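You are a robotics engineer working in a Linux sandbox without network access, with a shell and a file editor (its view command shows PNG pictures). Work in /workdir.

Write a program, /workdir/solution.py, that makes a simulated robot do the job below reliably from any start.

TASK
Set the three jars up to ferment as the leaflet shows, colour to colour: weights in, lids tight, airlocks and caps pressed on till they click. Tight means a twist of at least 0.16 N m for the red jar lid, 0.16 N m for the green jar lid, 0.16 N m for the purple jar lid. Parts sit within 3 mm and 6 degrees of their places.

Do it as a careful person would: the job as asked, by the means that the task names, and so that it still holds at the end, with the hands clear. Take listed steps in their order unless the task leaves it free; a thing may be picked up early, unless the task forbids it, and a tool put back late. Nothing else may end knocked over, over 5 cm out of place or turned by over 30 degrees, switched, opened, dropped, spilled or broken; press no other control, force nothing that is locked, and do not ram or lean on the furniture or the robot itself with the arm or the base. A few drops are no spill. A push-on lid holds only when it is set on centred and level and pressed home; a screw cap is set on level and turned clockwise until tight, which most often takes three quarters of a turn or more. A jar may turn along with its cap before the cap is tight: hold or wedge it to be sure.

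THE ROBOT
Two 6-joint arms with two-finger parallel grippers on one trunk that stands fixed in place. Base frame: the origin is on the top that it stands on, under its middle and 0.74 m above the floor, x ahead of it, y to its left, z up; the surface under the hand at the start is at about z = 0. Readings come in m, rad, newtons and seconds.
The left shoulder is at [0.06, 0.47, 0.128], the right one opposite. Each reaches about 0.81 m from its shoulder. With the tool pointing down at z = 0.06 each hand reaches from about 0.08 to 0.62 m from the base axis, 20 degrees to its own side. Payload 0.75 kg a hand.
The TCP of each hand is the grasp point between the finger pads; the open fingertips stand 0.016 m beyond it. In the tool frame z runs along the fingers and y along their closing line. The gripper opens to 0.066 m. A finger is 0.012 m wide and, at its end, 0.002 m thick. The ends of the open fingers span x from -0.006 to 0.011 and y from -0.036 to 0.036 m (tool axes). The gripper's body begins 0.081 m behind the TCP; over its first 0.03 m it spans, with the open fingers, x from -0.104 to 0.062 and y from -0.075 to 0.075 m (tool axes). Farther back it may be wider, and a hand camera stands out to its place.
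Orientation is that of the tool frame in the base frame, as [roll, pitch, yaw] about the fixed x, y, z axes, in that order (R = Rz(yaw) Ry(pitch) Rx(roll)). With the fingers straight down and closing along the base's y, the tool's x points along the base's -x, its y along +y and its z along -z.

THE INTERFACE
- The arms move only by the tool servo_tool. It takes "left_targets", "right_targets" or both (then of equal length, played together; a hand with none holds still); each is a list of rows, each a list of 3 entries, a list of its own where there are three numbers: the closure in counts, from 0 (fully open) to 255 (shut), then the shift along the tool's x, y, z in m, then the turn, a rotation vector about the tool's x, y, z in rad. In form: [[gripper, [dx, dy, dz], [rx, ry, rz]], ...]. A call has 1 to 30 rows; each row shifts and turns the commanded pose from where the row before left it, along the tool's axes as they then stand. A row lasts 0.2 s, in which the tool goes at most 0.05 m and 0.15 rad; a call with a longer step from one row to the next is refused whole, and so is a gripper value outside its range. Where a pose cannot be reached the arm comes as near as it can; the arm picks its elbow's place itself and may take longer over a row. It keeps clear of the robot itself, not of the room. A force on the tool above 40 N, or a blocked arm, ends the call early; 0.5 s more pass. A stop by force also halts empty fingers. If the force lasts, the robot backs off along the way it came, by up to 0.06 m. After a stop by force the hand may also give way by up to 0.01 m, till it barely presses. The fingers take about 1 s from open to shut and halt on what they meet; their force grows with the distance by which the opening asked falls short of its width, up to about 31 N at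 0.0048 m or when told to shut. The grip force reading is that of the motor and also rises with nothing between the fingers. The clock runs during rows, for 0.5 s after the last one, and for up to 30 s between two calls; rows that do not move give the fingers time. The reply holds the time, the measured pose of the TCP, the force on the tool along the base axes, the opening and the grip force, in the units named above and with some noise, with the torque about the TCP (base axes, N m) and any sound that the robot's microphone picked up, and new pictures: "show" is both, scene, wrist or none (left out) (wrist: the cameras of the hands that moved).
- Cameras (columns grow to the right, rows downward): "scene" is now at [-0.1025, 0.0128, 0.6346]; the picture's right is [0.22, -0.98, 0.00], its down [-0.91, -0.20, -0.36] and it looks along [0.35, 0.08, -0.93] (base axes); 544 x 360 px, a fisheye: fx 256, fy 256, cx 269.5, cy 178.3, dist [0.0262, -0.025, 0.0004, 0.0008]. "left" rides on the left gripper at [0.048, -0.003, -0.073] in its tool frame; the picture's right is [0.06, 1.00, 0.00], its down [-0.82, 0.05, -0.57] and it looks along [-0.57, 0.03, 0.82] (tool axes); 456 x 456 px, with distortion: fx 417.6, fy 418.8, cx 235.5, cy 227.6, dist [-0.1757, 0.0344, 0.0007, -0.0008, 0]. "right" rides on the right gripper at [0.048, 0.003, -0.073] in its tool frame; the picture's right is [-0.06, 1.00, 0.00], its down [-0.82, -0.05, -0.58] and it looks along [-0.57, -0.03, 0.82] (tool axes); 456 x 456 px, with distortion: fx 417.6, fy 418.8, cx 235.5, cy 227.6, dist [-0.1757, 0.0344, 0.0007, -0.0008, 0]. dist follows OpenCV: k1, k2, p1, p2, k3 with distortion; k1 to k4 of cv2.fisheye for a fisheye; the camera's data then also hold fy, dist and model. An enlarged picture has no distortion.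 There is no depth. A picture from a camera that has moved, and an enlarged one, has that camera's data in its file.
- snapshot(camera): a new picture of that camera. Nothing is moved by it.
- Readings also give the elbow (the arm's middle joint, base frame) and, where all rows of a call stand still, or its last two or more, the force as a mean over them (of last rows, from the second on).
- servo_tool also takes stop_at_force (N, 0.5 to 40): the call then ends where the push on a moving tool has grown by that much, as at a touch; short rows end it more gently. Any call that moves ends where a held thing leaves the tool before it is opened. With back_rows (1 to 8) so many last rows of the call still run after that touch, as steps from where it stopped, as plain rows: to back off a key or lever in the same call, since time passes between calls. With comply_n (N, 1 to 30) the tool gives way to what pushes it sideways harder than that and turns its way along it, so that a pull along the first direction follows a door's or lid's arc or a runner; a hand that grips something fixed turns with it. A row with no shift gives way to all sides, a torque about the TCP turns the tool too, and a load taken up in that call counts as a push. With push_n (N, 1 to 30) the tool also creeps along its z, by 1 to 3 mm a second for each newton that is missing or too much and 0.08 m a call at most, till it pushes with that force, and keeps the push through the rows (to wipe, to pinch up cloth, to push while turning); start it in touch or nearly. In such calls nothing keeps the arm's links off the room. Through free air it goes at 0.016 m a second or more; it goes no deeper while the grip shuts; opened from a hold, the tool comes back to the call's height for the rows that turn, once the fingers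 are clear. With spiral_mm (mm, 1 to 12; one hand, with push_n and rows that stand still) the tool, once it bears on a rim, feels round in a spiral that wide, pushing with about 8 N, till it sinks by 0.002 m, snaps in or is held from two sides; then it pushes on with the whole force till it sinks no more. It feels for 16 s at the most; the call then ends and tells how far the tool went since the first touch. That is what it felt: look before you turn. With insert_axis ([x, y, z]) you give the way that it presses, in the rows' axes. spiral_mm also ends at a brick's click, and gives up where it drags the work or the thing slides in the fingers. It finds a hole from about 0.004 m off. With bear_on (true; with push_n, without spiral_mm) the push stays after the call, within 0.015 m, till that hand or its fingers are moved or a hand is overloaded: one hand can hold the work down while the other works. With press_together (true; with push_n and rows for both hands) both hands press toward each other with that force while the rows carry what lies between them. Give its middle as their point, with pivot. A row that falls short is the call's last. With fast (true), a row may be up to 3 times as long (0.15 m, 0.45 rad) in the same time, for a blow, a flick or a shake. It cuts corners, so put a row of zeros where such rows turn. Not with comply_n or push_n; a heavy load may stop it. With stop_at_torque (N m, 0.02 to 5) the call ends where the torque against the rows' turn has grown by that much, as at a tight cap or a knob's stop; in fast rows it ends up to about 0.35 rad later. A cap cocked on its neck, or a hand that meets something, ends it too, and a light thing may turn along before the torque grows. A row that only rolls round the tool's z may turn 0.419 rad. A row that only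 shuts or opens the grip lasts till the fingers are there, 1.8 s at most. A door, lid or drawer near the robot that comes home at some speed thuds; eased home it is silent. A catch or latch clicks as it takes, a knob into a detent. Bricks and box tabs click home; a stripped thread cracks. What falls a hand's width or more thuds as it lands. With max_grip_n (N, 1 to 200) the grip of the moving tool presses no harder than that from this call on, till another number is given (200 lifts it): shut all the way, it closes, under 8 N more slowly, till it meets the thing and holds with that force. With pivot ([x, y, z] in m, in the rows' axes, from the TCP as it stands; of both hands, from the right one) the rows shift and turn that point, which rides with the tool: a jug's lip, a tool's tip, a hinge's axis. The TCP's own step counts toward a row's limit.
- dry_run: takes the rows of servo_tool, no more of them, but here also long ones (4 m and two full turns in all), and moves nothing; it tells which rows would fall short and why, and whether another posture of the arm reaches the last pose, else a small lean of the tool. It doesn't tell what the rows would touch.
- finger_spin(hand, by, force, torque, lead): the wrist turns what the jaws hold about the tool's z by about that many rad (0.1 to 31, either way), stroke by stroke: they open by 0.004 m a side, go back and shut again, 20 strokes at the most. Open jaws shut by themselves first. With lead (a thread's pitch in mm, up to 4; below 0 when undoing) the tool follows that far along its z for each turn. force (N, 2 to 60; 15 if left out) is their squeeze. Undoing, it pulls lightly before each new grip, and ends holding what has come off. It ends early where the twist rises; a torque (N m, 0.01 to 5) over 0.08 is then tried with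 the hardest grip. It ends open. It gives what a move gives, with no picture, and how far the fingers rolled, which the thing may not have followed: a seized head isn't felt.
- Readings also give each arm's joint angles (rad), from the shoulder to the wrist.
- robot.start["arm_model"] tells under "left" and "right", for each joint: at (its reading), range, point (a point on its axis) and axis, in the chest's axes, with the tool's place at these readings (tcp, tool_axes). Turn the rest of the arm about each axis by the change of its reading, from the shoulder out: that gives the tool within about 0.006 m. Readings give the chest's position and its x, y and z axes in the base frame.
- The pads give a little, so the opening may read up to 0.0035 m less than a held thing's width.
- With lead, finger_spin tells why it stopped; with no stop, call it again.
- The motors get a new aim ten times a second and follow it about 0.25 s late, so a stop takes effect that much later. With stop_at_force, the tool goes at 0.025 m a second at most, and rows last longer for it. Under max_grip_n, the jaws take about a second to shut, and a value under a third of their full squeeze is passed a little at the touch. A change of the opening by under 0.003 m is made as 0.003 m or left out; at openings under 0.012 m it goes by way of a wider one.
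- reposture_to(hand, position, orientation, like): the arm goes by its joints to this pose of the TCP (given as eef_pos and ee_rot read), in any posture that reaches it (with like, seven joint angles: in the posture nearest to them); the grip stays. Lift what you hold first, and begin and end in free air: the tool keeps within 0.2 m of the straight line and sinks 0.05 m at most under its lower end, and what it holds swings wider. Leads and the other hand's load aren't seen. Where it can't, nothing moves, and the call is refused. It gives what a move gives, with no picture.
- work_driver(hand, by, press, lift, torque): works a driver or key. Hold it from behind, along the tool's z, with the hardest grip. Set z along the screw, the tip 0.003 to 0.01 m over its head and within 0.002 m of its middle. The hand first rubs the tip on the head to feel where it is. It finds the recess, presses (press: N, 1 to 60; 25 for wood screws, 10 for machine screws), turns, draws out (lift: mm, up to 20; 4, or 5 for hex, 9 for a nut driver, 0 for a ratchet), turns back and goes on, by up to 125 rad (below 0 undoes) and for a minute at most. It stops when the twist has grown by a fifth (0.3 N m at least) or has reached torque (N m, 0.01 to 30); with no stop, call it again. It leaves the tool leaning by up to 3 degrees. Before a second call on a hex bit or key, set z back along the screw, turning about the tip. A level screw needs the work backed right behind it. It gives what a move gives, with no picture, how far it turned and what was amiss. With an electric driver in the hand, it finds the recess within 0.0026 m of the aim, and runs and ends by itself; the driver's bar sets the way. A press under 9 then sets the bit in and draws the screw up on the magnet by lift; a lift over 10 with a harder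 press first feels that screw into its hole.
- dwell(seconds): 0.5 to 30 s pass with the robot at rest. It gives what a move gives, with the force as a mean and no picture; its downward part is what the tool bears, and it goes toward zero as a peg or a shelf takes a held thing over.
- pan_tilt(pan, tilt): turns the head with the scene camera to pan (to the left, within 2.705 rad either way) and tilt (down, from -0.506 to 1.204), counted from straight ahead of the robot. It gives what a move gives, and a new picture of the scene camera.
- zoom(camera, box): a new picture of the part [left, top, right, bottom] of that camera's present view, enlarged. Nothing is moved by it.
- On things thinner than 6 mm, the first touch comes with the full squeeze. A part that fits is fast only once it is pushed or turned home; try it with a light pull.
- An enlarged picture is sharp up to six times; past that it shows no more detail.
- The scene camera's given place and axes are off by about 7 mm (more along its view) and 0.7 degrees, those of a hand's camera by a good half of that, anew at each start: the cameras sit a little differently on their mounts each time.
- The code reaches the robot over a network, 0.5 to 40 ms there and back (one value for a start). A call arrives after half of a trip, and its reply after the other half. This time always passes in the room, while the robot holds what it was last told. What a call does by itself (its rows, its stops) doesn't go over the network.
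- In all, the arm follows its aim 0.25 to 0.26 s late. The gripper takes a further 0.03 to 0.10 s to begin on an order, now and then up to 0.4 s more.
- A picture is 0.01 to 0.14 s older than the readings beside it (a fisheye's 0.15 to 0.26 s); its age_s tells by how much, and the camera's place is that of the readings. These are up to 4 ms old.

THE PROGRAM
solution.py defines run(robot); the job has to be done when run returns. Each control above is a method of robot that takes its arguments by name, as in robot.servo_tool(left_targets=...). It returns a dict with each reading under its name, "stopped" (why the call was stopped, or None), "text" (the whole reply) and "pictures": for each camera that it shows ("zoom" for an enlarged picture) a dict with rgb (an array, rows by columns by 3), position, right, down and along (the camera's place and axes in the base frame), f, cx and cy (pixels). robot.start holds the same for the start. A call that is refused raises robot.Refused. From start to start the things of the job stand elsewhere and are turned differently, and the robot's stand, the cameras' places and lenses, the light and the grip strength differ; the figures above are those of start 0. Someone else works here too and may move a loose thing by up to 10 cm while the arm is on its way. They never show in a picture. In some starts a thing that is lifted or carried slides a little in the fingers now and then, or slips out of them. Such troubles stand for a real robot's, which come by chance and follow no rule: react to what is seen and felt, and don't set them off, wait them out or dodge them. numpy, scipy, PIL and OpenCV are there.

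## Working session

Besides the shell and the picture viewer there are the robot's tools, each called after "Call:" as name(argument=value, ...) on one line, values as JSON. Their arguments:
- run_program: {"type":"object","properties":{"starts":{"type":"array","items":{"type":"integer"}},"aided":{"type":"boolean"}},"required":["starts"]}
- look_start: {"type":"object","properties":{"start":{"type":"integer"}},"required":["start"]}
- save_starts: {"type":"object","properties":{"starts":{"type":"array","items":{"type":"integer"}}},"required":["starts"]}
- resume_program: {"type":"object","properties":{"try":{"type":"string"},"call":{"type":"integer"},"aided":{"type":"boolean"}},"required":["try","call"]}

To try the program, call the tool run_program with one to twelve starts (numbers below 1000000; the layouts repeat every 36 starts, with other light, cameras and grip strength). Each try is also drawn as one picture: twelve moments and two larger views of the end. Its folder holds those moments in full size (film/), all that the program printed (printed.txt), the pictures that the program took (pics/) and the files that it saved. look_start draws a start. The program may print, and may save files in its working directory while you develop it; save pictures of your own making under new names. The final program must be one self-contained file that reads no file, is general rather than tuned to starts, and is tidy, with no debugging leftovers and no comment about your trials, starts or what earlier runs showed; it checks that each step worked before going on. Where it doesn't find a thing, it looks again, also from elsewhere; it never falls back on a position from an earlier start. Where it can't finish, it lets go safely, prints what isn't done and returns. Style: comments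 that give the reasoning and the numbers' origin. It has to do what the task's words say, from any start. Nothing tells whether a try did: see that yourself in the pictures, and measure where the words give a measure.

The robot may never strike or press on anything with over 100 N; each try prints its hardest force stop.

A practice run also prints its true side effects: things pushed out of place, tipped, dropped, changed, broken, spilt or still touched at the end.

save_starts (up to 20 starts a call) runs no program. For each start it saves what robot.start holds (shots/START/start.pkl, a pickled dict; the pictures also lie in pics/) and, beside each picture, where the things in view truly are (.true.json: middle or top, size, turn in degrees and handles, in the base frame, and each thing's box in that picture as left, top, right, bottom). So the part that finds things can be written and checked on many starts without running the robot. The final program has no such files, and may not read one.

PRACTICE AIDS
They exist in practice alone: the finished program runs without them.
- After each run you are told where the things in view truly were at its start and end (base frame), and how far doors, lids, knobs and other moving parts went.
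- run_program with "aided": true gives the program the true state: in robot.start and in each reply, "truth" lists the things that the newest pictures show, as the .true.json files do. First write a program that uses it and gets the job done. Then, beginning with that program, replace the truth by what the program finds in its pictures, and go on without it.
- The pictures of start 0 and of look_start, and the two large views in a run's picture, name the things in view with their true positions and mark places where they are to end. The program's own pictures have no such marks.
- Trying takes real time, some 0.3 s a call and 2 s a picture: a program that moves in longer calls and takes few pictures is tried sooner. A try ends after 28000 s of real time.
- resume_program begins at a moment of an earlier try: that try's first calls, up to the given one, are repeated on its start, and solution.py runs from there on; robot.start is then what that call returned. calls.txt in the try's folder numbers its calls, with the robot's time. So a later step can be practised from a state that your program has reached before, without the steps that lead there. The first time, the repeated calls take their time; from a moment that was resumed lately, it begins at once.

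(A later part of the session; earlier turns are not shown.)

```bash
cd /workdir && ls && wc -l src/*.py tmp/dev.py && cat build.sh && cat src/a_geometry.py src/b_view.py src/c_shapes.py
```

```text
build.sh
old
pics
runs
shots
solution.py
src
start0
tmp
  172 src/a_geometry.py
  121 src/b_view.py
  125 src/c_shapes.py
  209 src/d_arm.py
  122 src/e_world.py
  275 src/f_find.py
  168 src/g_route.py
  148 src/h_plan.py
  158 src/i_hands.py
  136 src/j_fit.py
  119 src/k_job.py
  187 tmp/dev.py
 1940 total
#!/bin/bash
# usage: build.sh [dev files...]
cd /workdir; cat src/[a-z]_*.py "$@" > solution.py; python -c "import ast;ast.parse(open('/workdir/solution.py').read())"
import copy
import itertools

import cv2
import numpy as np
from scipy.spatial.transform import Rotation

MM = 0.001
DEG = np.pi / 180
AXES = EX, EY, EZ = np.eye(3)


class Trouble(Exception):
    """A step did not go as planned; the caller looks again and retries."""


class Stopped(Trouble):
    """A move ended early, on a force or because the part left the fingers."""


class Lost(Trouble):
    """A part is not where it was thought to be."""


# ---------------------------------------------------------------- geometry
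# A pose is a 4 x 4 matrix. Lengths are in m and angles in rad.

def unit(v):
    return v / (np.linalg.norm(v, axis=-1, keepdims=True) + 1e-12)


def frame(position=(0, 0, 0), axes=np.eye(3)):
    pose = np.eye(4)
    pose[:3, :3], pose[:3, 3] = axes, position
    return pose


def shift(x=0.0, y=0.0, z=0.0):
    return frame((x, y, z))


def rotation(vector):
    return cv2.Rodrigues(np.array(vector, float))[0]


def rotvec(axes):
    return Rotation.from_matrix(axes[:3, :3]).as_rotvec()


def turn_y(angle):
    c, s = np.cos(angle), np.sin(angle)
    return np.array([[c, 0, s, 0], [0, 1, 0, 0], [-s, 0, c, 0], [0, 0, 0, 1]])


def turn_z(angle):
    c, s = np.cos(angle), np.sin(angle)
    return np.array([[c, -s, 0, 0], [s, c, 0, 0], [0, 0, 1, 0], [0, 0, 0, 1]])


def inverse(pose):
    return frame(-pose[:3, 3] @ pose[:3, :3], pose[:3, :3].T)


def apply(pose, points):
    return np.asarray(points) @ pose[:3, :3].T + pose[:3, 3]


def nudged(pose, step):
    """The pose shifted by step[:3] and turned about its own origin by step[3:]."""
    return frame(pose[:3, 3] + step[:3], rotation(step[3:]) @ pose[:3, :3])


def difference(goal, pose):
    """The step with which nudged() takes pose to goal."""
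    return np.r_[goal[:3, 3] - pose[:3, 3], rotvec(goal[:3, :3] @ pose[:3, :3].T)]


def angle_between(a, b):
    return np.arccos(np.clip(unit(a) @ unit(b), -1, 1))


def grid(*axes):
    return np.stack(np.meshgrid(*axes, indexing='ij'), -1).reshape(-1, len(axes))


def solve(residuals, x, mean, spread, scale, rounds=4):
    """Gauss-Newton with Cauchy weights (scale: the size of a fair residual) and
    a Gaussian prior. Returns the estimate and its covariance."""
    x = np.array(x, float)
    for _ in range(rounds):
        r = residuals(x)
        J = np.stack([(residuals(x + d) - r) * 1e3 for d in np.diag(spread) * 1e-3], 1)
        weighted = J.T / (scale ** 2 + r ** 2)
        cover = np.linalg.inv(weighted @ J + np.eye(len(x)))
        x -= spread * (cover @ (weighted @ r + (x - mean) / spread))
    return x, cover * np.outer(spread, spread)


# -------------------------------------------------------------- kinematics
# Waist, shoulder, elbow, forearm roll, wrist pitch and wrist roll. The link
# lengths and the joints' ranges (less a margin) are those of the arm model.

SHOULDER = {'left': np.array([0.06, 0.47, 0.128]), 'right': np.array([0.06, -0.47, 0.128])}
UPPER_ARM, ELBOW_OFFSET, FOREARM, HAND = 0.30585, 0.19595, 0.3, 0.1997
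JOINT_LOW = np.array([-2.9, -1.5, 0.42, -2.88, 0.25, -2.88])
JOINT_HIGH = np.array([2.9, 1.15, 2.95, 2.88, 2.13, 2.88])


def chain(side, q):
    """The tool's pose, and for each joint a point on its axis and the axis."""
    waist = turn_z(q[0])
    elbow = SHOULDER[side] + (waist @ turn_y(q[1] + ELBOW_OFFSET))[:3, 2] * UPPER_ARM
    fore = waist @ turn_y(q[1] + q[2])
    wrist = elbow + fore[:3, 2] * FOREARM
    rolled = fore @ turn_z(q[3])
    tool = rolled @ turn_y(q[4]) @ turn_z(q[5])
    tool[:3, 3] = wrist + tool[:3, 2] * HAND
    points = np.array([SHOULDER[side], SHOULDER[side], elbow, wrist, wrist, wrist])
    axes = np.array([EZ, waist[:3, 1], waist[:3, 1], fore[:3, 2], rolled[:3, 1], tool[:3, 2]])
    return tool, points, axes


def forward(side, q):
    return chain(side, q)[0]


def jacobian(side, q):
    tool, points, axes = chain(side, q)
    return np.vstack([np.cross(axes, tool[:3, 3] - points).T, axes.T])


def backward(side, tool):
    """Joint angles for a tool pose (elbow up, wrist bent down), or None."""
    wrist = tool[:3, 3] - tool[:3, 2] * HAND - SHOULDER[side]
    waist, out, far = np.arctan2(wrist[1], wrist[0]), np.hypot(wrist[0], wrist[1]), np.linalg.norm(wrist)
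    if not 0.05 < far < UPPER_ARM + FOREARM:
        return None
    upper = np.arctan2(out, wrist[2]) - np.arccos((UPPER_ARM ** 2 + far ** 2 - FOREARM ** 2) / (2 * UPPER_ARM * far))
    fore = np.arctan2(out - UPPER_ARM * np.sin(upper), wrist[2] - UPPER_ARM * np.cos(upper))
    W = (turn_z(waist) @ turn_y(fore)).T @ tool
    return np.array([waist, upper - ELBOW_OFFSET, fore - upper + ELBOW_OFFSET, np.arctan2(W[1, 2], W[0, 2]),
                     np.arccos(np.clip(W[2, 2], -1, 1)), np.arctan2(W[2, 1], -W[2, 0])])


def in_range(q, slack=0.0):
    return q is not None and (q >= JOINT_LOW - slack).all() and (q <= JOINT_HIGH + slack).all()


def weight_torque(side, q, load=0.0):
    """Torque of the links' weight (rough masses) and of a load at each joint."""
    tool, points, axes = chain(side, q)
    torque = np.zeros(6)
    for mass, centre, joints in ((0.8, 0.3 * points[1] + 0.7 * points[2], 2), (0.7, (points[2] + points[3]) / 2, 3),
                                 (0.9, points[3] + 0.085 * tool[:3, 2], 6), (load, tool[:3, 3], 6)):
        arm = centre - points
        torque[:joints] += 9.81 * mass * (axes[:, 1] * arm[:, 0] - axes[:, 0] * arm[:, 1])[:joints]
    return torque


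def read_pose(reply, side):
    return frame(reply[side + '_eef_pos'], Rotation.from_euler('xyz', reply[side + '_ee_rot']).as_matrix())


def read_joints(reply, side):
    """The joint readings, sharpened by the pose reading, which has more digits."""
    q = np.array(reply[side + '_joint angles'])[[0, 1, 3, 4, 5, 6]]
    if side == 'left':
        q = q * [-1, 1, 1, -1, 1, -1]
    weights = np.array([10, 10, 10, 1, 1, 1])
    J = jacobian(side, q) * weights[:, None]
    error = difference(read_pose(reply, side), forward(side, q)) * weights
    return q + np.linalg.solve(J.T @ J + 0.5 * np.eye(6), J.T @ error)


# ---------------------------------------------------------------- pictures

class View:
    """A picture, balanced so that the white table reads (1, 1, 1), with its camera."""

    def __init__(self, picture, balance=True):
        u, _, vt = np.linalg.svd(np.array([picture['right'], picture['down'], picture['along']], float).T)
        self.pose = frame(picture['position'], u @ vt)
        self.focal = np.array([picture['f'], picture.get('fy', picture['f'])], float)
        self.centre = np.array([picture['cx'], picture['cy']], float)
        self.model, self.dist = picture.get('model'), picture.get('dist')
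        rgb = np.asarray(picture['rgb'], np.float32)
        self.rgb = balanced(rgb) if balance else rgb
        self.size = np.array(rgb.shape[1::-1])
        self.hidden = np.zeros(rgb.shape[:2], np.float32)
        self.channels = {}

    @property
    def eye(self):
        return self.pose[:3, 3]

    def lens(self, ray):
        """OpenCV's two lens models, from camera axes to pixels."""
        depth = np.maximum(ray[..., 2], 1e-4)
        x, y, k = ray[..., 0] / depth, ray[..., 1] / depth, self.dist
        if self.model == 'fisheye':
            r = np.hypot(x, y) + 1e-12
            t = np.arctan(r)
            s = t * (1 + k[0] * t ** 2 + k[1] * t ** 4 + k[2] * t ** 6 + k[3] * t ** 8) / r
            x, y = x * s, y * s
        elif self.model:
            m = np.minimum(x * x + y * y, 1.5)
            s = 1 + m * (k[0] + m * (k[1] + m * k[4]))
            x, y = (x * s + 2 * k[2] * x * y + k[3] * (m + 2 * x * x),
                    y * s + k[2] * (m + 2 * y * y) + 2 * k[3] * x * y)
        return np.stack([x, y], -1) * self.focal + self.centre

    def project(self, points):
        return self.lens((np.asarray(points) - self.eye) @ self.pose[:3, :3])

    def shows(self, pixels):
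        inside = ((pixels > 3) & (pixels < self.size - 4)).all(-1)
        return inside & (sample(self.hidden, pixels) < 0.01)

    def channel(self, name):
        if name not in self.channels:
            self.channels[name] = colourness(self.rgb, name).astype(np.float32)
        return self.channels[name]


def balanced(raw):
    """Takes the colour cast from the brighter, nearly grey pixels. Where the table
    is overexposed, the fingers serve instead, which are a little redder than it,
    and a clipped channel is taken to be as bright as the brightest."""
    pixels = raw[::4, ::4].reshape(-1, 3) + 1
    top = pixels.max(1)
    grey = np.ptp(pixels, axis=1) < 0.25 * top
    table = grey & (top >= np.percentile(top, 45))
    if not table.any():
        return raw / np.float32(200)
    usable, tint = table & (top < 250), np.float32(1)
    if usable.mean() < 0.08 and (grey & (top < 120)).mean() > 0.05:
        usable, tint = grey & (top < 120), np.float32([1.035, 1, 0.985])
    cast = np.median(pixels[usable] / pixels[usable, 1:2], 0) / tint if usable.any() else np.float32(1)
    rgb = raw / cast
    rgb = np.where(raw >= 252, rgb.max(2, keepdims=True), rgb)
    return rgb / (np.median(rgb[::4, ::4].reshape(-1, 3)[table]) + 1)


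def colourness(rgb, name):
    """How much each pixel has of a colour, whatever the brightness: 0 for grey."""
    r, g, b = rgb[..., 0], rgb[..., 1], rgb[..., 2]
    top = np.maximum(np.maximum(r, g), b)
    if name == 'dark':
        return -np.log(top + 0.25)
    if name == 'rack':
        return np.clip(np.max([colourness(rgb, n) for n in ('wood', 'red', 'green', 'purple')], 0), 0, 0.3)
    if name == 'glass':
        return (g - r - 3 * np.maximum(g - b - 0.05, 0) - np.maximum(b - g - 0.01, 0)) / (top + 0.08)
    if name == 'pickles':
        return (g - b - 2 * np.maximum(r - g, 0)) / (top + 0.08)
    if name == 'beets':
        return ((r + b) / 2 - g - np.maximum(np.abs(r - b) - 0.12 * top, 0)) / (top + 0.08)
    if name == 'wood':
        return 2 * np.minimum(r - g, g - b) / (top + 0.08)
    if name == 'red':
        return (np.minimum(r - g, r - b) - np.maximum(g - b, 0)) / (top + 0.08)
    if name == 'green':
        return np.minimum(g - r, g - b) / (top + 0.08)
    return np.minimum(b - g, 2 * (r - g)) / (top + 0.08)


def sample(image, pixels):
    """Bilinear samples; remap takes at most 32767 rows, hence the padded block."""
    flat = pixels.reshape(-1, 2)
    block = np.zeros((len(flat) // 256 + 1, 256, 2), np.float32)
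    block.reshape(-1, 2)[:len(flat)] = flat
    values = cv2.remap(image, block, None, cv2.INTER_LINEAR, borderMode=cv2.BORDER_REPLICATE)
    return values.reshape((-1,) + image.shape[2:])[:len(flat)].reshape(pixels.shape[:-1] + image.shape[2:])


def table_map(tiles):
    """Joins enlarged pictures of one camera into the picture that the camera
    would take if it looked straight down: a map of the table, 0.8 mm a pixel."""
    eye, step = np.array(tiles[0]['position']), 0.8 * MM
    x, y = np.arange(0.84, -0.06, -step), np.arange(0.76, -0.76, -step)
    total, weight = np.zeros((len(x), len(y), 3), np.float32), np.full((len(x), len(y)), 1e-6, np.float32)
    for tile in (View(t, balance=False) for t in tiles):
        K = np.array([[tile.focal[0], 0, tile.centre[0]], [0, tile.focal[1], tile.centre[1]], [0, 0, 1]])
        H = K @ tile.pose[:3, :3].T @ np.array([[0, -step, x[0] - eye[0]], [-step, 0, y[0] - eye[1]], [0, 0, -eye[2]]])
        rim = np.minimum(*[np.minimum(k, n - 1 - k) for k, n in zip(np.indices(tile.size[::-1]), tile.size[::-1])])
        part, share = [cv2.warpPerspective(a, H, (len(y), len(x)), flags=cv2.INTER_LINEAR | cv2.WARP_INVERSE_MAP)
                       for a in (tile.rgb, rim.astype(np.float32) ** 2)]
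        total += part * share[..., None]
        weight += share
    view = View(dict(rgb=total / weight[..., None], position=eye, right=-EY, down=-EX, along=-EZ, f=eye[2] / step,
                     cx=(y[0] - eye[1]) / step, cy=(x[0] - eye[0]) / step))
    view.hidden = (weight < 4).astype(np.float32)
    return view


# ------------------------------------------------------------------ shapes
# Each shape tells which edges a camera sees of it: rows of point, tangent,
# outward normal and whether the edge is part of the outline.

CIRCLE = np.array([turn_z(angle * DEG)[:3, 0] for angle in range(0, 360, 9)])


def edge_rows(points, tangents, normals, outline):
    rows = np.empty((len(points), 10))
    rows[:, :3], rows[:, 3:6], rows[:, 6:9], rows[:, 9] = points, tangents, normals, outline
    return rows


class Box:
    def __init__(self, low, high, rounding=0):
        self.low, self.high, self.rounding = np.array(low) * MM, np.array(high) * MM, rounding * MM

    def distance(self, points):
        d = np.maximum(self.low - points, points - self.high)
        return np.linalg.norm(np.maximum(d, 0), axis=-1) + np.minimum(d.max(-1), 0)

    def skin(self, step=12 * MM):
        points = grid(*[np.linspace(a, b, int((b - a) / step) + 2) for a, b in zip(self.low, self.high)])
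        return points[self.distance(points) > -1e-6]

    def edges(self, eye):
        rows, faces = [], (eye < self.low, eye > self.high)
        ends = self.low + self.rounding, self.high - self.rounding
        for a, i, j in itertools.product(range(3), (0, 1), (0, 1)):
            b, c = (a + 1) % 3, (a + 2) % 3
            rim = faces[i][b] != faces[j][c]
            if rim or (faces[i][b] and not self.rounding):
                points = np.tile(ends[i] * AXES[b] + ends[j] * AXES[c], (int(4 + 150 * (self.high - self.low)[a]), 1))
                points[:, a] = np.linspace(self.low[a] + 6 * MM, self.high[a] - 6 * MM, len(points))
                normal = unit((2 * i - 1) * AXES[b] + (2 * j - 1) * AXES[c])
                # A rounded edge shows where the line of sight grazes it.
                graze = unit(np.cross(AXES[a], eye - points[0]))
                rows.append(edge_rows(points + self.rounding * np.sign(graze @ normal) * graze, AXES[a], normal, rim))
        return np.vstack(rows)


class Lathe:
    """A round shape about z, from its (radius, height) profile in mm, bottom to top."""

    def __init__(self, *profile):
        self.profile = np.array([(0, profile[0][1]), *profile, (0, profile[-1][1])]) * MM
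        self.steps = np.diff(self.profile, axis=0)
        self.normals = unit(self.steps[:, ::-1] * [1, -1])

    def radius(self, z):
        return np.interp(z, self.profile[1:-1, 1], self.profile[1:-1, 0], left=0, right=0)

    def distance(self, points):
        flat = np.stack([np.hypot(points[..., 0], points[..., 1]), points[..., 2]], -1)
        offset = flat[..., None, :] - self.profile[:-1]
        share = np.clip((offset * self.steps).sum(-1) / (self.steps ** 2).sum(-1), 0, 1)
        d = np.linalg.norm(offset - share[..., None] * self.steps, axis=-1).min(-1)
        return np.where(flat[..., 0] < self.radius(flat[..., 1]), -d, d)

    def skin(self):
        return np.vstack([CIRCLE[::5] * r + EZ * z for r, z in self.profile[1:-1]])

    def edges(self, eye):
        rows, profile, normals, out = [], self.profile, self.normals, CIRCLE
        faces = normals[:, :1] * (out @ eye - profile[:-1, :1]) + normals[:, 1:] * (eye[2] - profile[:-1, 1:]) > 0
        for i in range(1, len(profile) - 1):
            (r, z), normal = profile[i], unit(normals[i - 1] + normals[i])
            convex = normals[i - 1] @ self.steps[i] < 0
            seen = faces[i - 1] | faces[i] if convex else faces[i - 1] & faces[i]
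            seen &= np.arange(40) % (1 if r > 10 * MM else 2) == 0
            rows.append(edge_rows(out * r + EZ * z, np.cross(EZ, out), out * normal[0] + EZ * normal[1],
                                  faces[i - 1] != faces[i])[seen])
        for start, step, normal in zip(profile, self.steps, normals):
            if abs(normal[0]) < 0.1:
                continue
            # Where the line of sight grazes this band of the surface.
            cosine = (start[0] - normal[1] * (eye[2] - start[1]) / normal[0]) / (np.hypot(*eye[:2]) + 1e-9)
            count = int(np.linalg.norm(step) / (2.5 * MM))
            if abs(cosine) < 1 and count:
                band = start + step * (np.arange(count)[:, None] + 0.5) / count
                for a in np.arctan2(eye[1], eye[0]) + np.arccos(cosine) * np.array([1, -1]):
                    plane = np.array([[np.cos(a), np.sin(a), 0], EZ])
                    rows.append(edge_rows(band @ plane, unit(step) @ plane, normal @ plane, True))
        rows = np.vstack(rows)
        # An edge with more of the shape behind it is no part of the outline.
        rows[:, 9] *= ~self.hides(rows[:, :3] + 1.2 * MM * rows[:, 6:9], 2 * rows[:, :3] - eye)
        return rows[~self.hides(rows[:, :3] + 0.4 * MM * rows[:, 6:9], eye)]

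    def hides(self, points, eye):
        sight = points[:, None] + unit(eye - points)[:, None] * np.arange(1, 70, 1.5)[:, None] * MM
        return (np.hypot(sight[..., 0], sight[..., 1]) < self.radius(sight[..., 2])).any(1)


def placed(edges, pose):
    return np.c_[apply(pose, edges[:, :3]), edges[:, 3:6] @ pose[:3, :3].T, edges[:, 6:9] @ pose[:3, :3].T, edges[:, 9]]


def across(view, edges):
    """The edges' pixels and the outward direction across them in the picture."""
    pixels = view.project(edges[:, :3])
    normals = unit(view.project(edges[:, :3] + 1e-4 * edges[:, 3:6]) - pixels)[:, ::-1] * [1, -1]
    outward = view.project(edges[:, :3] + 1e-4 * edges[:, 6:9]) - pixels
    return pixels, normals * np.where((outward * normals).sum(1) < 0, -1, 1)[:, None]


def match_edges(view, edges, reach, channel=None):
    """Seeks each edge within reach pixels across it: as a drop of the named
    channel on the way out, or else as any step of colour. Returns the pixels
    found, the directions of the search and the steps' heights (0: none)."""
    pixels, normals = across(view, edges)
    offsets = np.arange(-reach - 1.5, reach + 1.51, 0.5)
    lines = pixels[:, None] + normals[:, None] * offsets[:, None]
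    strips = lines[:, :, None] + (normals[:, ::-1] * [1, -1])[:, None, None] * np.array([[-1], [0], [1]])
    profile = sample(view.channel(channel) if channel else view.rgb, strips).mean(2)
    steps = profile[:, :-4] - profile[:, 4:]
    if not channel:
        steps = np.linalg.norm(steps, axis=-1)
    peak = steps[:, 1:-1].argmax(1) + 1
    before, height, after = (steps[np.arange(len(peak)), peak + k] for k in (-1, 0, 1))
    clear = (height >= before) & (height >= after)
    offset = offsets[peak + 2] + clear * 0.25 * (before - after) / np.minimum(before - 2 * height + after, -1e-9)
    found = pixels + normals * offset[:, None]
    return found, normals, height * (clear & view.shows(found) & view.shows(pixels))
```

```bash
cd /workdir && cat src/d_arm.py src/e_world.py
```

```text
# ---------------------------------------------------------------- the arms

FULL_OPENING = 0.066
# Spread of the errors of an arm's readings: offsets of the joints, their sag
# per N m, the place of the arm's foot and of the tool, and then the place and
# turn of the camera on its mount.
ARM_SPREAD = np.r_[np.array([1.2, 0.8, 0.8, 3.5, 2, 1.6]) * DEG, np.array([0.06, 0.18, 0.25, 0.35]) * DEG,
                   np.array([16, 10, 4, 1.2, 1.2, 1.4]) * MM]
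MOUNT_SPREAD = np.r_[np.array([3, 3, 4.5]) * MM, np.full(3, 0.35 * DEG)]
# A joint stops short of its command by its friction (rad), which grows with its
# load, and it sags under that load (both in rad per N m).
FRICTION = np.array([3.3, 10, 3.5, 2.5, 5, 3.2]) * 1e-3
LOAD_FRICTION = np.array([0, 1.6, 1.5, 4, 2, 0]) * 1e-3
SAG = np.array([0, 3.2, 1.7, 11, 6, 0]) * 1e-3
# How far a joint gives way to a push on the tool, in rad per N m.
GIVE = np.array([23, 3.8, 4.4, 13, 27, 60]) * 1e-3


def counts(opening):
    return int(np.clip(round(255 * (1 - opening / FULL_OPENING)), 0, 255))


class Arm:
    """One arm. Joint angles are those of the readings; poses are true ones."""

    def __init__(self, robot, side):
        self.robot, self.side = robot, side
        self.error, self.mount = np.zeros(len(ARM_SPREAD)), np.zeros(6)
        self.learnt_lag = np.zeros((2, 6))
        self.grip, self.load = 0, 0.0
        self.held, self.in_hand, self.sounds = None, None, ''
        self.note(robot.start)
        self.command, self.anchored = self.q, False

    def note(self, reply):
        self.reply, self.q, self.opening = reply, read_joints(reply, self.side), reply[self.side + '_width']
        self.sounds += ''.join(line for line in reply['text'].splitlines() if line.startswith('heard'))
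        return reply

    def call(self, control, **arguments):
        try:
            return self.note(getattr(self.robot, control)(**arguments))
        except self.robot.Refused as refusal:
            raise Trouble(f'{control} was refused: {refusal}') from refusal

    def offsets(self, q, error):
        return error[:6] + np.r_[0, error[6:10], 0] * weight_torque(self.side, q, self.load)

    def pose(self, q=None, error=None):
        q, error = self.q if q is None else q, self.error if error is None else error
        return shift(*error[10:13]) @ forward(self.side, q + self.offsets(q, error)) @ shift(*error[13:])

    def joints_for(self, pose, slack=0.0):
        q = backward(self.side, shift(*-self.error[10:13]) @ pose @ shift(*-self.error[13:]))
        if q is not None:
            q = q - self.offsets(q, self.error)
        return q if in_range(q, slack) else None

    def lag(self, q, way):
        """Command less reading at which joints that move this way (-1, 0, 1) stop."""
        learnt = self.learnt_lag[0] * (1 - way) / 2 + self.learnt_lag[1] * (1 + way) / 2
        torque = weight_torque(self.side, q, self.load)
        return (FRICTION + LOAD_FRICTION * np.abs(torque)) * way - SAG * torque + learnt

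    def send(self, commands, **options):
        """Plays joint commands as rows of servo_tool."""
        rows, at = [], forward(self.side, self.command)
        for q in commands:
            goal = forward(self.side, q)
            step = difference(goal, at)
            parts = int(max(np.linalg.norm(step[:3]) / 0.048, np.linalg.norm(step[3:]) / 0.145)) + 1
            for pose in [nudged(at, step * k / parts) for k in range(1, parts + 1)]:
                row, at = inverse(at) @ pose, pose
                rows.append([self.grip, row[:3, 3].tolist(), rotvec(row).tolist()])
        self.command = commands[-1]
        for batch in np.array_split(np.arange(len(rows)), (len(rows) + 29) // 30):
            self.call('servo_tool', **{self.side + '_targets': [rows[i] for i in batch]}, **options)
            if self.reply['stopped'] or 'push_n' in options:
                self.lose_command()
            if self.reply['stopped']:
                raise Stopped(f'the {self.side} arm was stopped: {self.reply["stopped"]}')

    def lose_command(self):
        """A stop, or a call that feels its own way, leaves the command near where the arm stands."""
        self.command, self.anchored = self.q + self.lag(self.q, np.zeros(6)), False

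    def follow(self, path, pace=0.025, spin=0.12, learn=True, **options):
        """Goes through a list of joint angles, at most pace m and spin rad a row and
        easing in and out, with each joint's command ahead of it by that joint's lag."""
        path = np.array([self.q, *path])
        poses = [forward(self.side, q) for q in path]
        steps = np.array([difference(b, a) for a, b in zip(poses, poses[1:])])
        cost = np.max([np.linalg.norm(steps[:, :3], axis=1) / pace, np.linalg.norm(steps[:, 3:], axis=1) / spin,
                       np.abs(np.diff(path, axis=0)).max(1) / 0.16], 0)
        along = np.r_[0, np.cumsum(cost + 1e-6)]
        ease = min(0.3, along[-1] / 3)
        marks = np.r_[0, np.linspace(ease, along[-1] - ease, int(along[-1] - 2 * ease) + 2), along[-1]]
        if np.abs(path[-1] - path[0]).max() < 0.015 and along[-1] < 1:
            marks = along[[0, -1]]
        points = np.array([np.interp(marks, along, joint) for joint in path.T]).T
        way, rest, commands = np.zeros(6), points[0], []
        for q in points[1:]:
            moves = np.abs(q - rest) > 0.0007
            way, rest = np.where(moves, np.sign(q - rest), way), np.where(moves, q, rest)
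            commands.append(q + self.lag(q, way))
        self.send(commands, **options)
        if learn and self.anchored:
            self.learn_lag(path[0], path[-1], way)

    def learn_lag(self, start, goal, way):
        """A joint that ended off its goal shows by how much its lag was misjudged."""
        miss = np.clip(goal - self.q, -0.012, 0.012) * np.abs(way)
        self.learnt_lag += 0.7 * miss * np.array([way < 0, way > 0])
        self.learnt_lag = np.clip(self.learnt_lag, -0.02, 0.02)

    def line(self, goal, start=None):
        """Joint angles along the straight line to a pose, or None if it leaves the reach."""
        start = self.pose() if start is None else start
        step = difference(goal, start)
        parts = int(max(np.linalg.norm(step[:3]) / 0.012, np.linalg.norm(step[3:]) / 0.1)) + 1
        path = [self.joints_for(nudged(start, step * k / parts), 0.06) for k in range(1, parts + 1)]
        if any(q is None for q in path) or np.abs(np.diff(path, axis=0)).max(initial=0) > 1:
            return None
        return path

    def glide(self, goal, pace=0.01, **options):
        path = self.line(goal)
        if path is None:
            raise Trouble(f'the {self.side} arm cannot reach that far')
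        self.follow(path, pace, **options)

    def settle(self, goal, across=0.6 * MM, height=1.2 * MM, tries=4):
        """Repeats a small move until the readings say that the tool is there."""
        for _ in range(tries):
            miss = difference(goal, self.pose())
            if np.hypot(*miss[:2]) < across and abs(miss[2]) < height and np.linalg.norm(miss[3:]) < 0.6 * DEG:
                break
            self.glide(goal)

    def bear_down(self, tool, point, force):
        """Stays at a pose and pushes straight down at a point. Each joint is told to go
        on by what it gives under that push, so the soft arm neither leans nor drifts."""
        q = self.joints_for(tool, 0.06)
        if q is None:
            raise Trouble(f'the {self.side} arm cannot reach that far')
        torque = jacobian(self.side, q).T @ np.r_[-EZ, np.cross(EZ, point - tool[:3, 3])]
        command = q + self.lag(q, np.clip(torque / 0.05, -1, 1)) + GIVE * torque * force
        self.send([(self.command + command) / 2, command, command])

    def ease(self):
        self.send(list(np.linspace(self.command, self.q + self.lag(self.q, np.zeros(6)), 4)[1:]))

    def anchor(self):
        """Rows are relative, so after a stop the command is set anew by a small absolute move."""
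        q = self.q + self.lag(self.q, np.zeros(6))
        pose = forward(self.side, q)
        self.call('reposture_to', hand=self.side, position=pose[:3, 3].tolist(),
                  orientation=Rotation.from_matrix(pose[:3, :3]).as_euler('xyz').tolist())
        self.command, self.anchored = q, True

    def set_grip(self, opening, **options):
        self.grip = counts(opening)
        self.send([self.command], **options)

    def view(self):
        """The hand camera's picture, with its true pose and the fingers masked out.
        It comes after a row at rest, since a picture is older than its readings."""
        self.send([self.command], show='wrist')
        reply = self.reply
        view = View(reply['pictures'][self.side])
        view.q, view.opening = read_joints(reply, self.side), reply[self.side + '_width']
        view.given_mount = inverse(read_pose(reply, self.side)) @ view.pose
        self.locate(view)
        return view

    def locate(self, view):
        view.pose = view.mount = nudged(view.given_mount, self.mount)
        view.hidden = finger_mask(view)
        view.pose = self.pose(view.q) @ view.mount


# The outline of a finger as the hand's camera sees it (tool axes, mm, y counted
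# from the pad): the tip's edge, the outer edge and the inner edge.
FINGER_OUTLINE = np.array([[(8, 0, 16), (-1.8, 0, 16)], [(8.26, 1, 16), (15.15, 17.7, -20)],
                           [(-1.8, 0, 16), (-20.2, 5.06, -35)]]) * MM


def finger_edges(opening):
    rows = []
    for (a, b), (low, high, count), normal in zip(FINGER_OUTLINE, ((0.2, 0.8, 6), (0.06, 1, 14), (0.05, 1, 16)),
                                                  ((0, -1, 0), (0.5, 0.5, 1), (0, -1, 0))):
        points = a + (b - a) * np.linspace(low, high, count)[:, None] + EY * opening / 2
        rows.append(edge_rows(points, unit(b - a), normal, True))
    rows = np.vstack(rows)
    return np.vstack([rows, rows * ([1, -1, 1] * 3 + [1])])


def finger_mask(view):
    """The pixels that the fingers cover; the view's pose is in the tool's frame."""
    mask = np.zeros(view.size[::-1], np.uint8)
    outer, inner = (a + (b - a) * np.linspace(0, 1.25, 12)[:, None] for a, b in FINGER_OUTLINE[1:])
    for sign in (1, -1):
        pixels = view.project((np.vstack([outer[::-1], inner]) + EY * view.opening / 2) * [1, sign, 1])
        far = view.centre[0] + 900 * sign
        pixels = np.vstack([pixels, (pixels[-1, 0], 900), (far, 900), (far, pixels[0, 1])])
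        cv2.fillPoly(mask, [np.round(pixels).astype(np.int32)], 1)
    return cv2.dilate(mask, np.ones((7, 7))).astype(np.float32)


# --------------------------------------------------------------- the things
# Sizes in mm. A part's frame is the one in which it ends: z up, origin under its middle.

COLOURS = ('red', 'green', 'purple')
RACK_BODY = Box((-43.7, -150, 0), (43.7, 150, 38))
POCKET_Y = {'red': 0.105, 'green': 0.0, 'purple': -0.105}
LEAFLET_LEAN = 28 * DEG


class Kind:
    """solids: what must not be bumped into. look: the piece that shows in its
    colour. spot: a point that is sure to show in that colour."""

    def __init__(self, name, solids, look=None, spot=(0, 0, 0)):
        self.name, self.solids, self.look, self.spot = name, solids, look or solids[0], np.array(spot) * MM
        self.skin = np.vstack([solid.skin() for solid in solids])
        self.middle = (self.skin.min(0) + self.skin.max(0)) / 2
        self.extent = np.linalg.norm(self.skin - self.middle, axis=1).max()

    def edges(self, eye):
        rows = self.look.edges(eye)
        if self is AIRLOCK:
            # The cone hides the bell, and has no colour itself when seen through the body.
            bell = AIRLOCK_BELL.edges(eye)
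            rows = np.vstack([rows[~AIRLOCK_BODY.hides(rows[:, :3], eye)], bell[~self.look.hides(bell[:, :3], eye)]])
        if self is JAR:
            glass = np.vstack([JAR_BODY.edges(eye), JAR_RIM])
            rows = np.vstack([rows, glass * (np.arange(10) < 9)])
        return rows


RACK = Kind('rack', [RACK_BODY, Box((-13, -176, 0), (13, 176, 7))], spot=(-37, 0, 38))
BLOCK = Kind('block', [Box((-29, -97, 0), (29, 97, 22))], spot=(0, 35, 22))
LEAFLET = Kind('leaflet', [Box((-3, -212, 0), (90, 212, 300))])
# Of a jar, the vegetables show in colour; the glass has only faint edges.
JAR_BODY = Box((-28, -28, 0), (28, 28, 85.5), 6.4)
JAR_RIM = edge_rows(CIRCLE * 22.4 * MM + EZ * 109.7 * MM, np.cross(EZ, CIRCLE), CIRCLE, False)
JAR = Kind('jar', [JAR_BODY, Lathe((24, 85), (24, 110))], Box((-25.2, -25.2, 5), (25.2, 25.2, 83), 5.2), (0, 0, 35))
WEIGHT = Kind('weight', [Lathe((17, 0), (19, 2), (19, 8), (17, 10), (7, 10), (7, 22), (5.6, 24))], spot=(0, 0, 14))
LID = Kind('lid', [Lathe((27.6, 0), (27.4, 15), (10, 15), (10, 20))], spot=(-20, 0, 15))
# An airlock shows its stem, collar, neck and cone, and a bell inside its clear body.
AIRLOCK_STEM = Lathe((2, 0), (4, 2.5), (4, 9), (8.6, 9), (8.6, 14), (6.1, 14), (6.1, 26.5), (13.7, 33))
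AIRLOCK_BODY = Lathe((13.7, 33.2), (15.8, 35.3), (15.8, 58), (15.8, 81))
AIRLOCK_BELL = Lathe((9, 39), (9, 65), (6.5, 68))
AIRLOCK = Kind('airlock', [AIRLOCK_STEM, AIRLOCK_BODY], spot=(0, 0, 17))
CAP = Kind('cap', [Lathe((18.9, 0), (18.9, 10.5), (15.9, 14))], spot=(0, 0, 14))
# In the leaflet's order.
KINDS = (JAR, WEIGHT, LID, AIRLOCK, CAP)
# The robot's own standing parts: the head's leaning pole and the arms' feet.
POLE = Kind('pole', [Lathe((45, 0), (45, 30), (35, 30), (35, 700))])
FOOT = Kind('foot', [Lathe((105, 0), (105, 60), (70, 80), (70, 170))])


class Thing:
    def __init__(self, kind, colour=None, pose=None):
        self.kind, self.colour, self.pose = kind, colour, pose
        self.done, self.moved, self.score = False, False, 1.0
        self.channel = {JAR: {'green': 'pickles', 'purple': 'beets'}.get(colour, colour), WEIGHT: 'glass'}.get(kind, colour)

    def __str__(self):
        return f'weight for the {self.colour} jar' if self.kind is WEIGHT else f'{self.colour} {self.kind.name}'

    @property
    def middle(self):
        return apply(self.pose, self.kind.middle)


def hand_points(opening):
    """Points on the gripper (tool axes) and the room that each needs round it."""
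    z = np.array([16, 8, 0, -10, -20, -32, -44, -56, -68])
    back, front = np.interp(-z, [-16, 35, 70], [-5, -21, -26]), np.interp(-z, [-16, 20, 70], [10, 17, 22])
    inner, outer = np.interp(-z, [0, 35], [0, 4]), np.interp(-z, [-16, 20, 80], [2.5, 18.5, 42])
    finger = np.vstack([np.c_[x, y, z] for x in (back, (back + front) / 2, front) for y in (inner, outer)])
    finger = finger * MM + EY * opening / 2
    points = np.vstack([finger, finger * [1, -1, 1], HAND_BODY])
    return points, np.where(np.arange(len(points)) < 2 * len(finger), 0, 3 * MM)


# The gripper's body: the fingers' rail, the camera, the bracket opposite to it, the motor.
HAND_BODY = np.vstack([box.skin(0.02) for box in (
    Box((-28, -75, -112), (28, 75, -81)), Box((28, -20, -105), (63, 20, -62)),
    Box((-104, -23, -135), (-28, 23, -81)), Box((-35, -40, -175), (35, 40, -112)))])


class World:
    def __init__(self):
        self.rack, self.block, self.leaflet = Thing(RACK, 'rack'), Thing(BLOCK, 'wood'), Thing(LEAFLET)
        self.table = np.array([(-0.03, -0.66), (0.7, 0.66)])
        self.parts = [Thing(kind, colour) for kind in KINDS for colour in COLOURS]
        self.fixed = [self.rack, self.block, self.leaflet, Thing(POLE, pose=turn_y(-9 * DEG)),
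                      *(Thing(FOOT, pose=shift(*s[:2])) for s in SHOULDER.values())]

    def part(self, kind, colour):
        return next(p for p in self.parts if p.kind is kind and p.colour == colour)

    def distance(self, points, skip=()):
        """From each point to the nearest thing (the table aside), up to 0.09 m."""
        result = np.full(points.shape[:-1], 0.09)
        for thing in self.fixed + self.parts:
            if thing.pose is not None and thing not in skip:
                offset = points - thing.middle
                near = np.einsum('...i,...i', offset, offset) < (thing.kind.extent + 0.09) ** 2
                local = apply(inverse(thing.pose), points[near])
                result[near] = np.min([result[near], *(solid.distance(local) for solid in thing.kind.solids)], 0)
        return result

    def clearance(self, arm, joints, opening, carried=None, skip=(), table=0.0):
        """The least room round the arm, its hand and the points that it carries,
        for each set of joint angles. Fingers and load count the table as lying
        that much lower, since they have to work right on it."""
        points, room = hand_points(opening)
        if carried is not None:
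            points, room = np.vstack([points, carried]), np.r_[room, np.zeros(len(carried))]
        cloud = []
        for q in joints:
            tool, (_, _, elbow, wrist, _, _), _ = chain(arm.side, q + arm.error[:6])
            links = np.vstack([np.linspace(elbow, wrist, 9), wrist + 0.03 * tool[:3, 2]])
            cloud.append(np.vstack([apply(tool, points), links]) + arm.error[10:13])
        cloud, room = np.array(cloud), np.r_[room, np.full(10, 0.042)]
        return (np.minimum(self.distance(cloud, skip), cloud[..., 2] + table * (room == 0)) - room).min(1)
```

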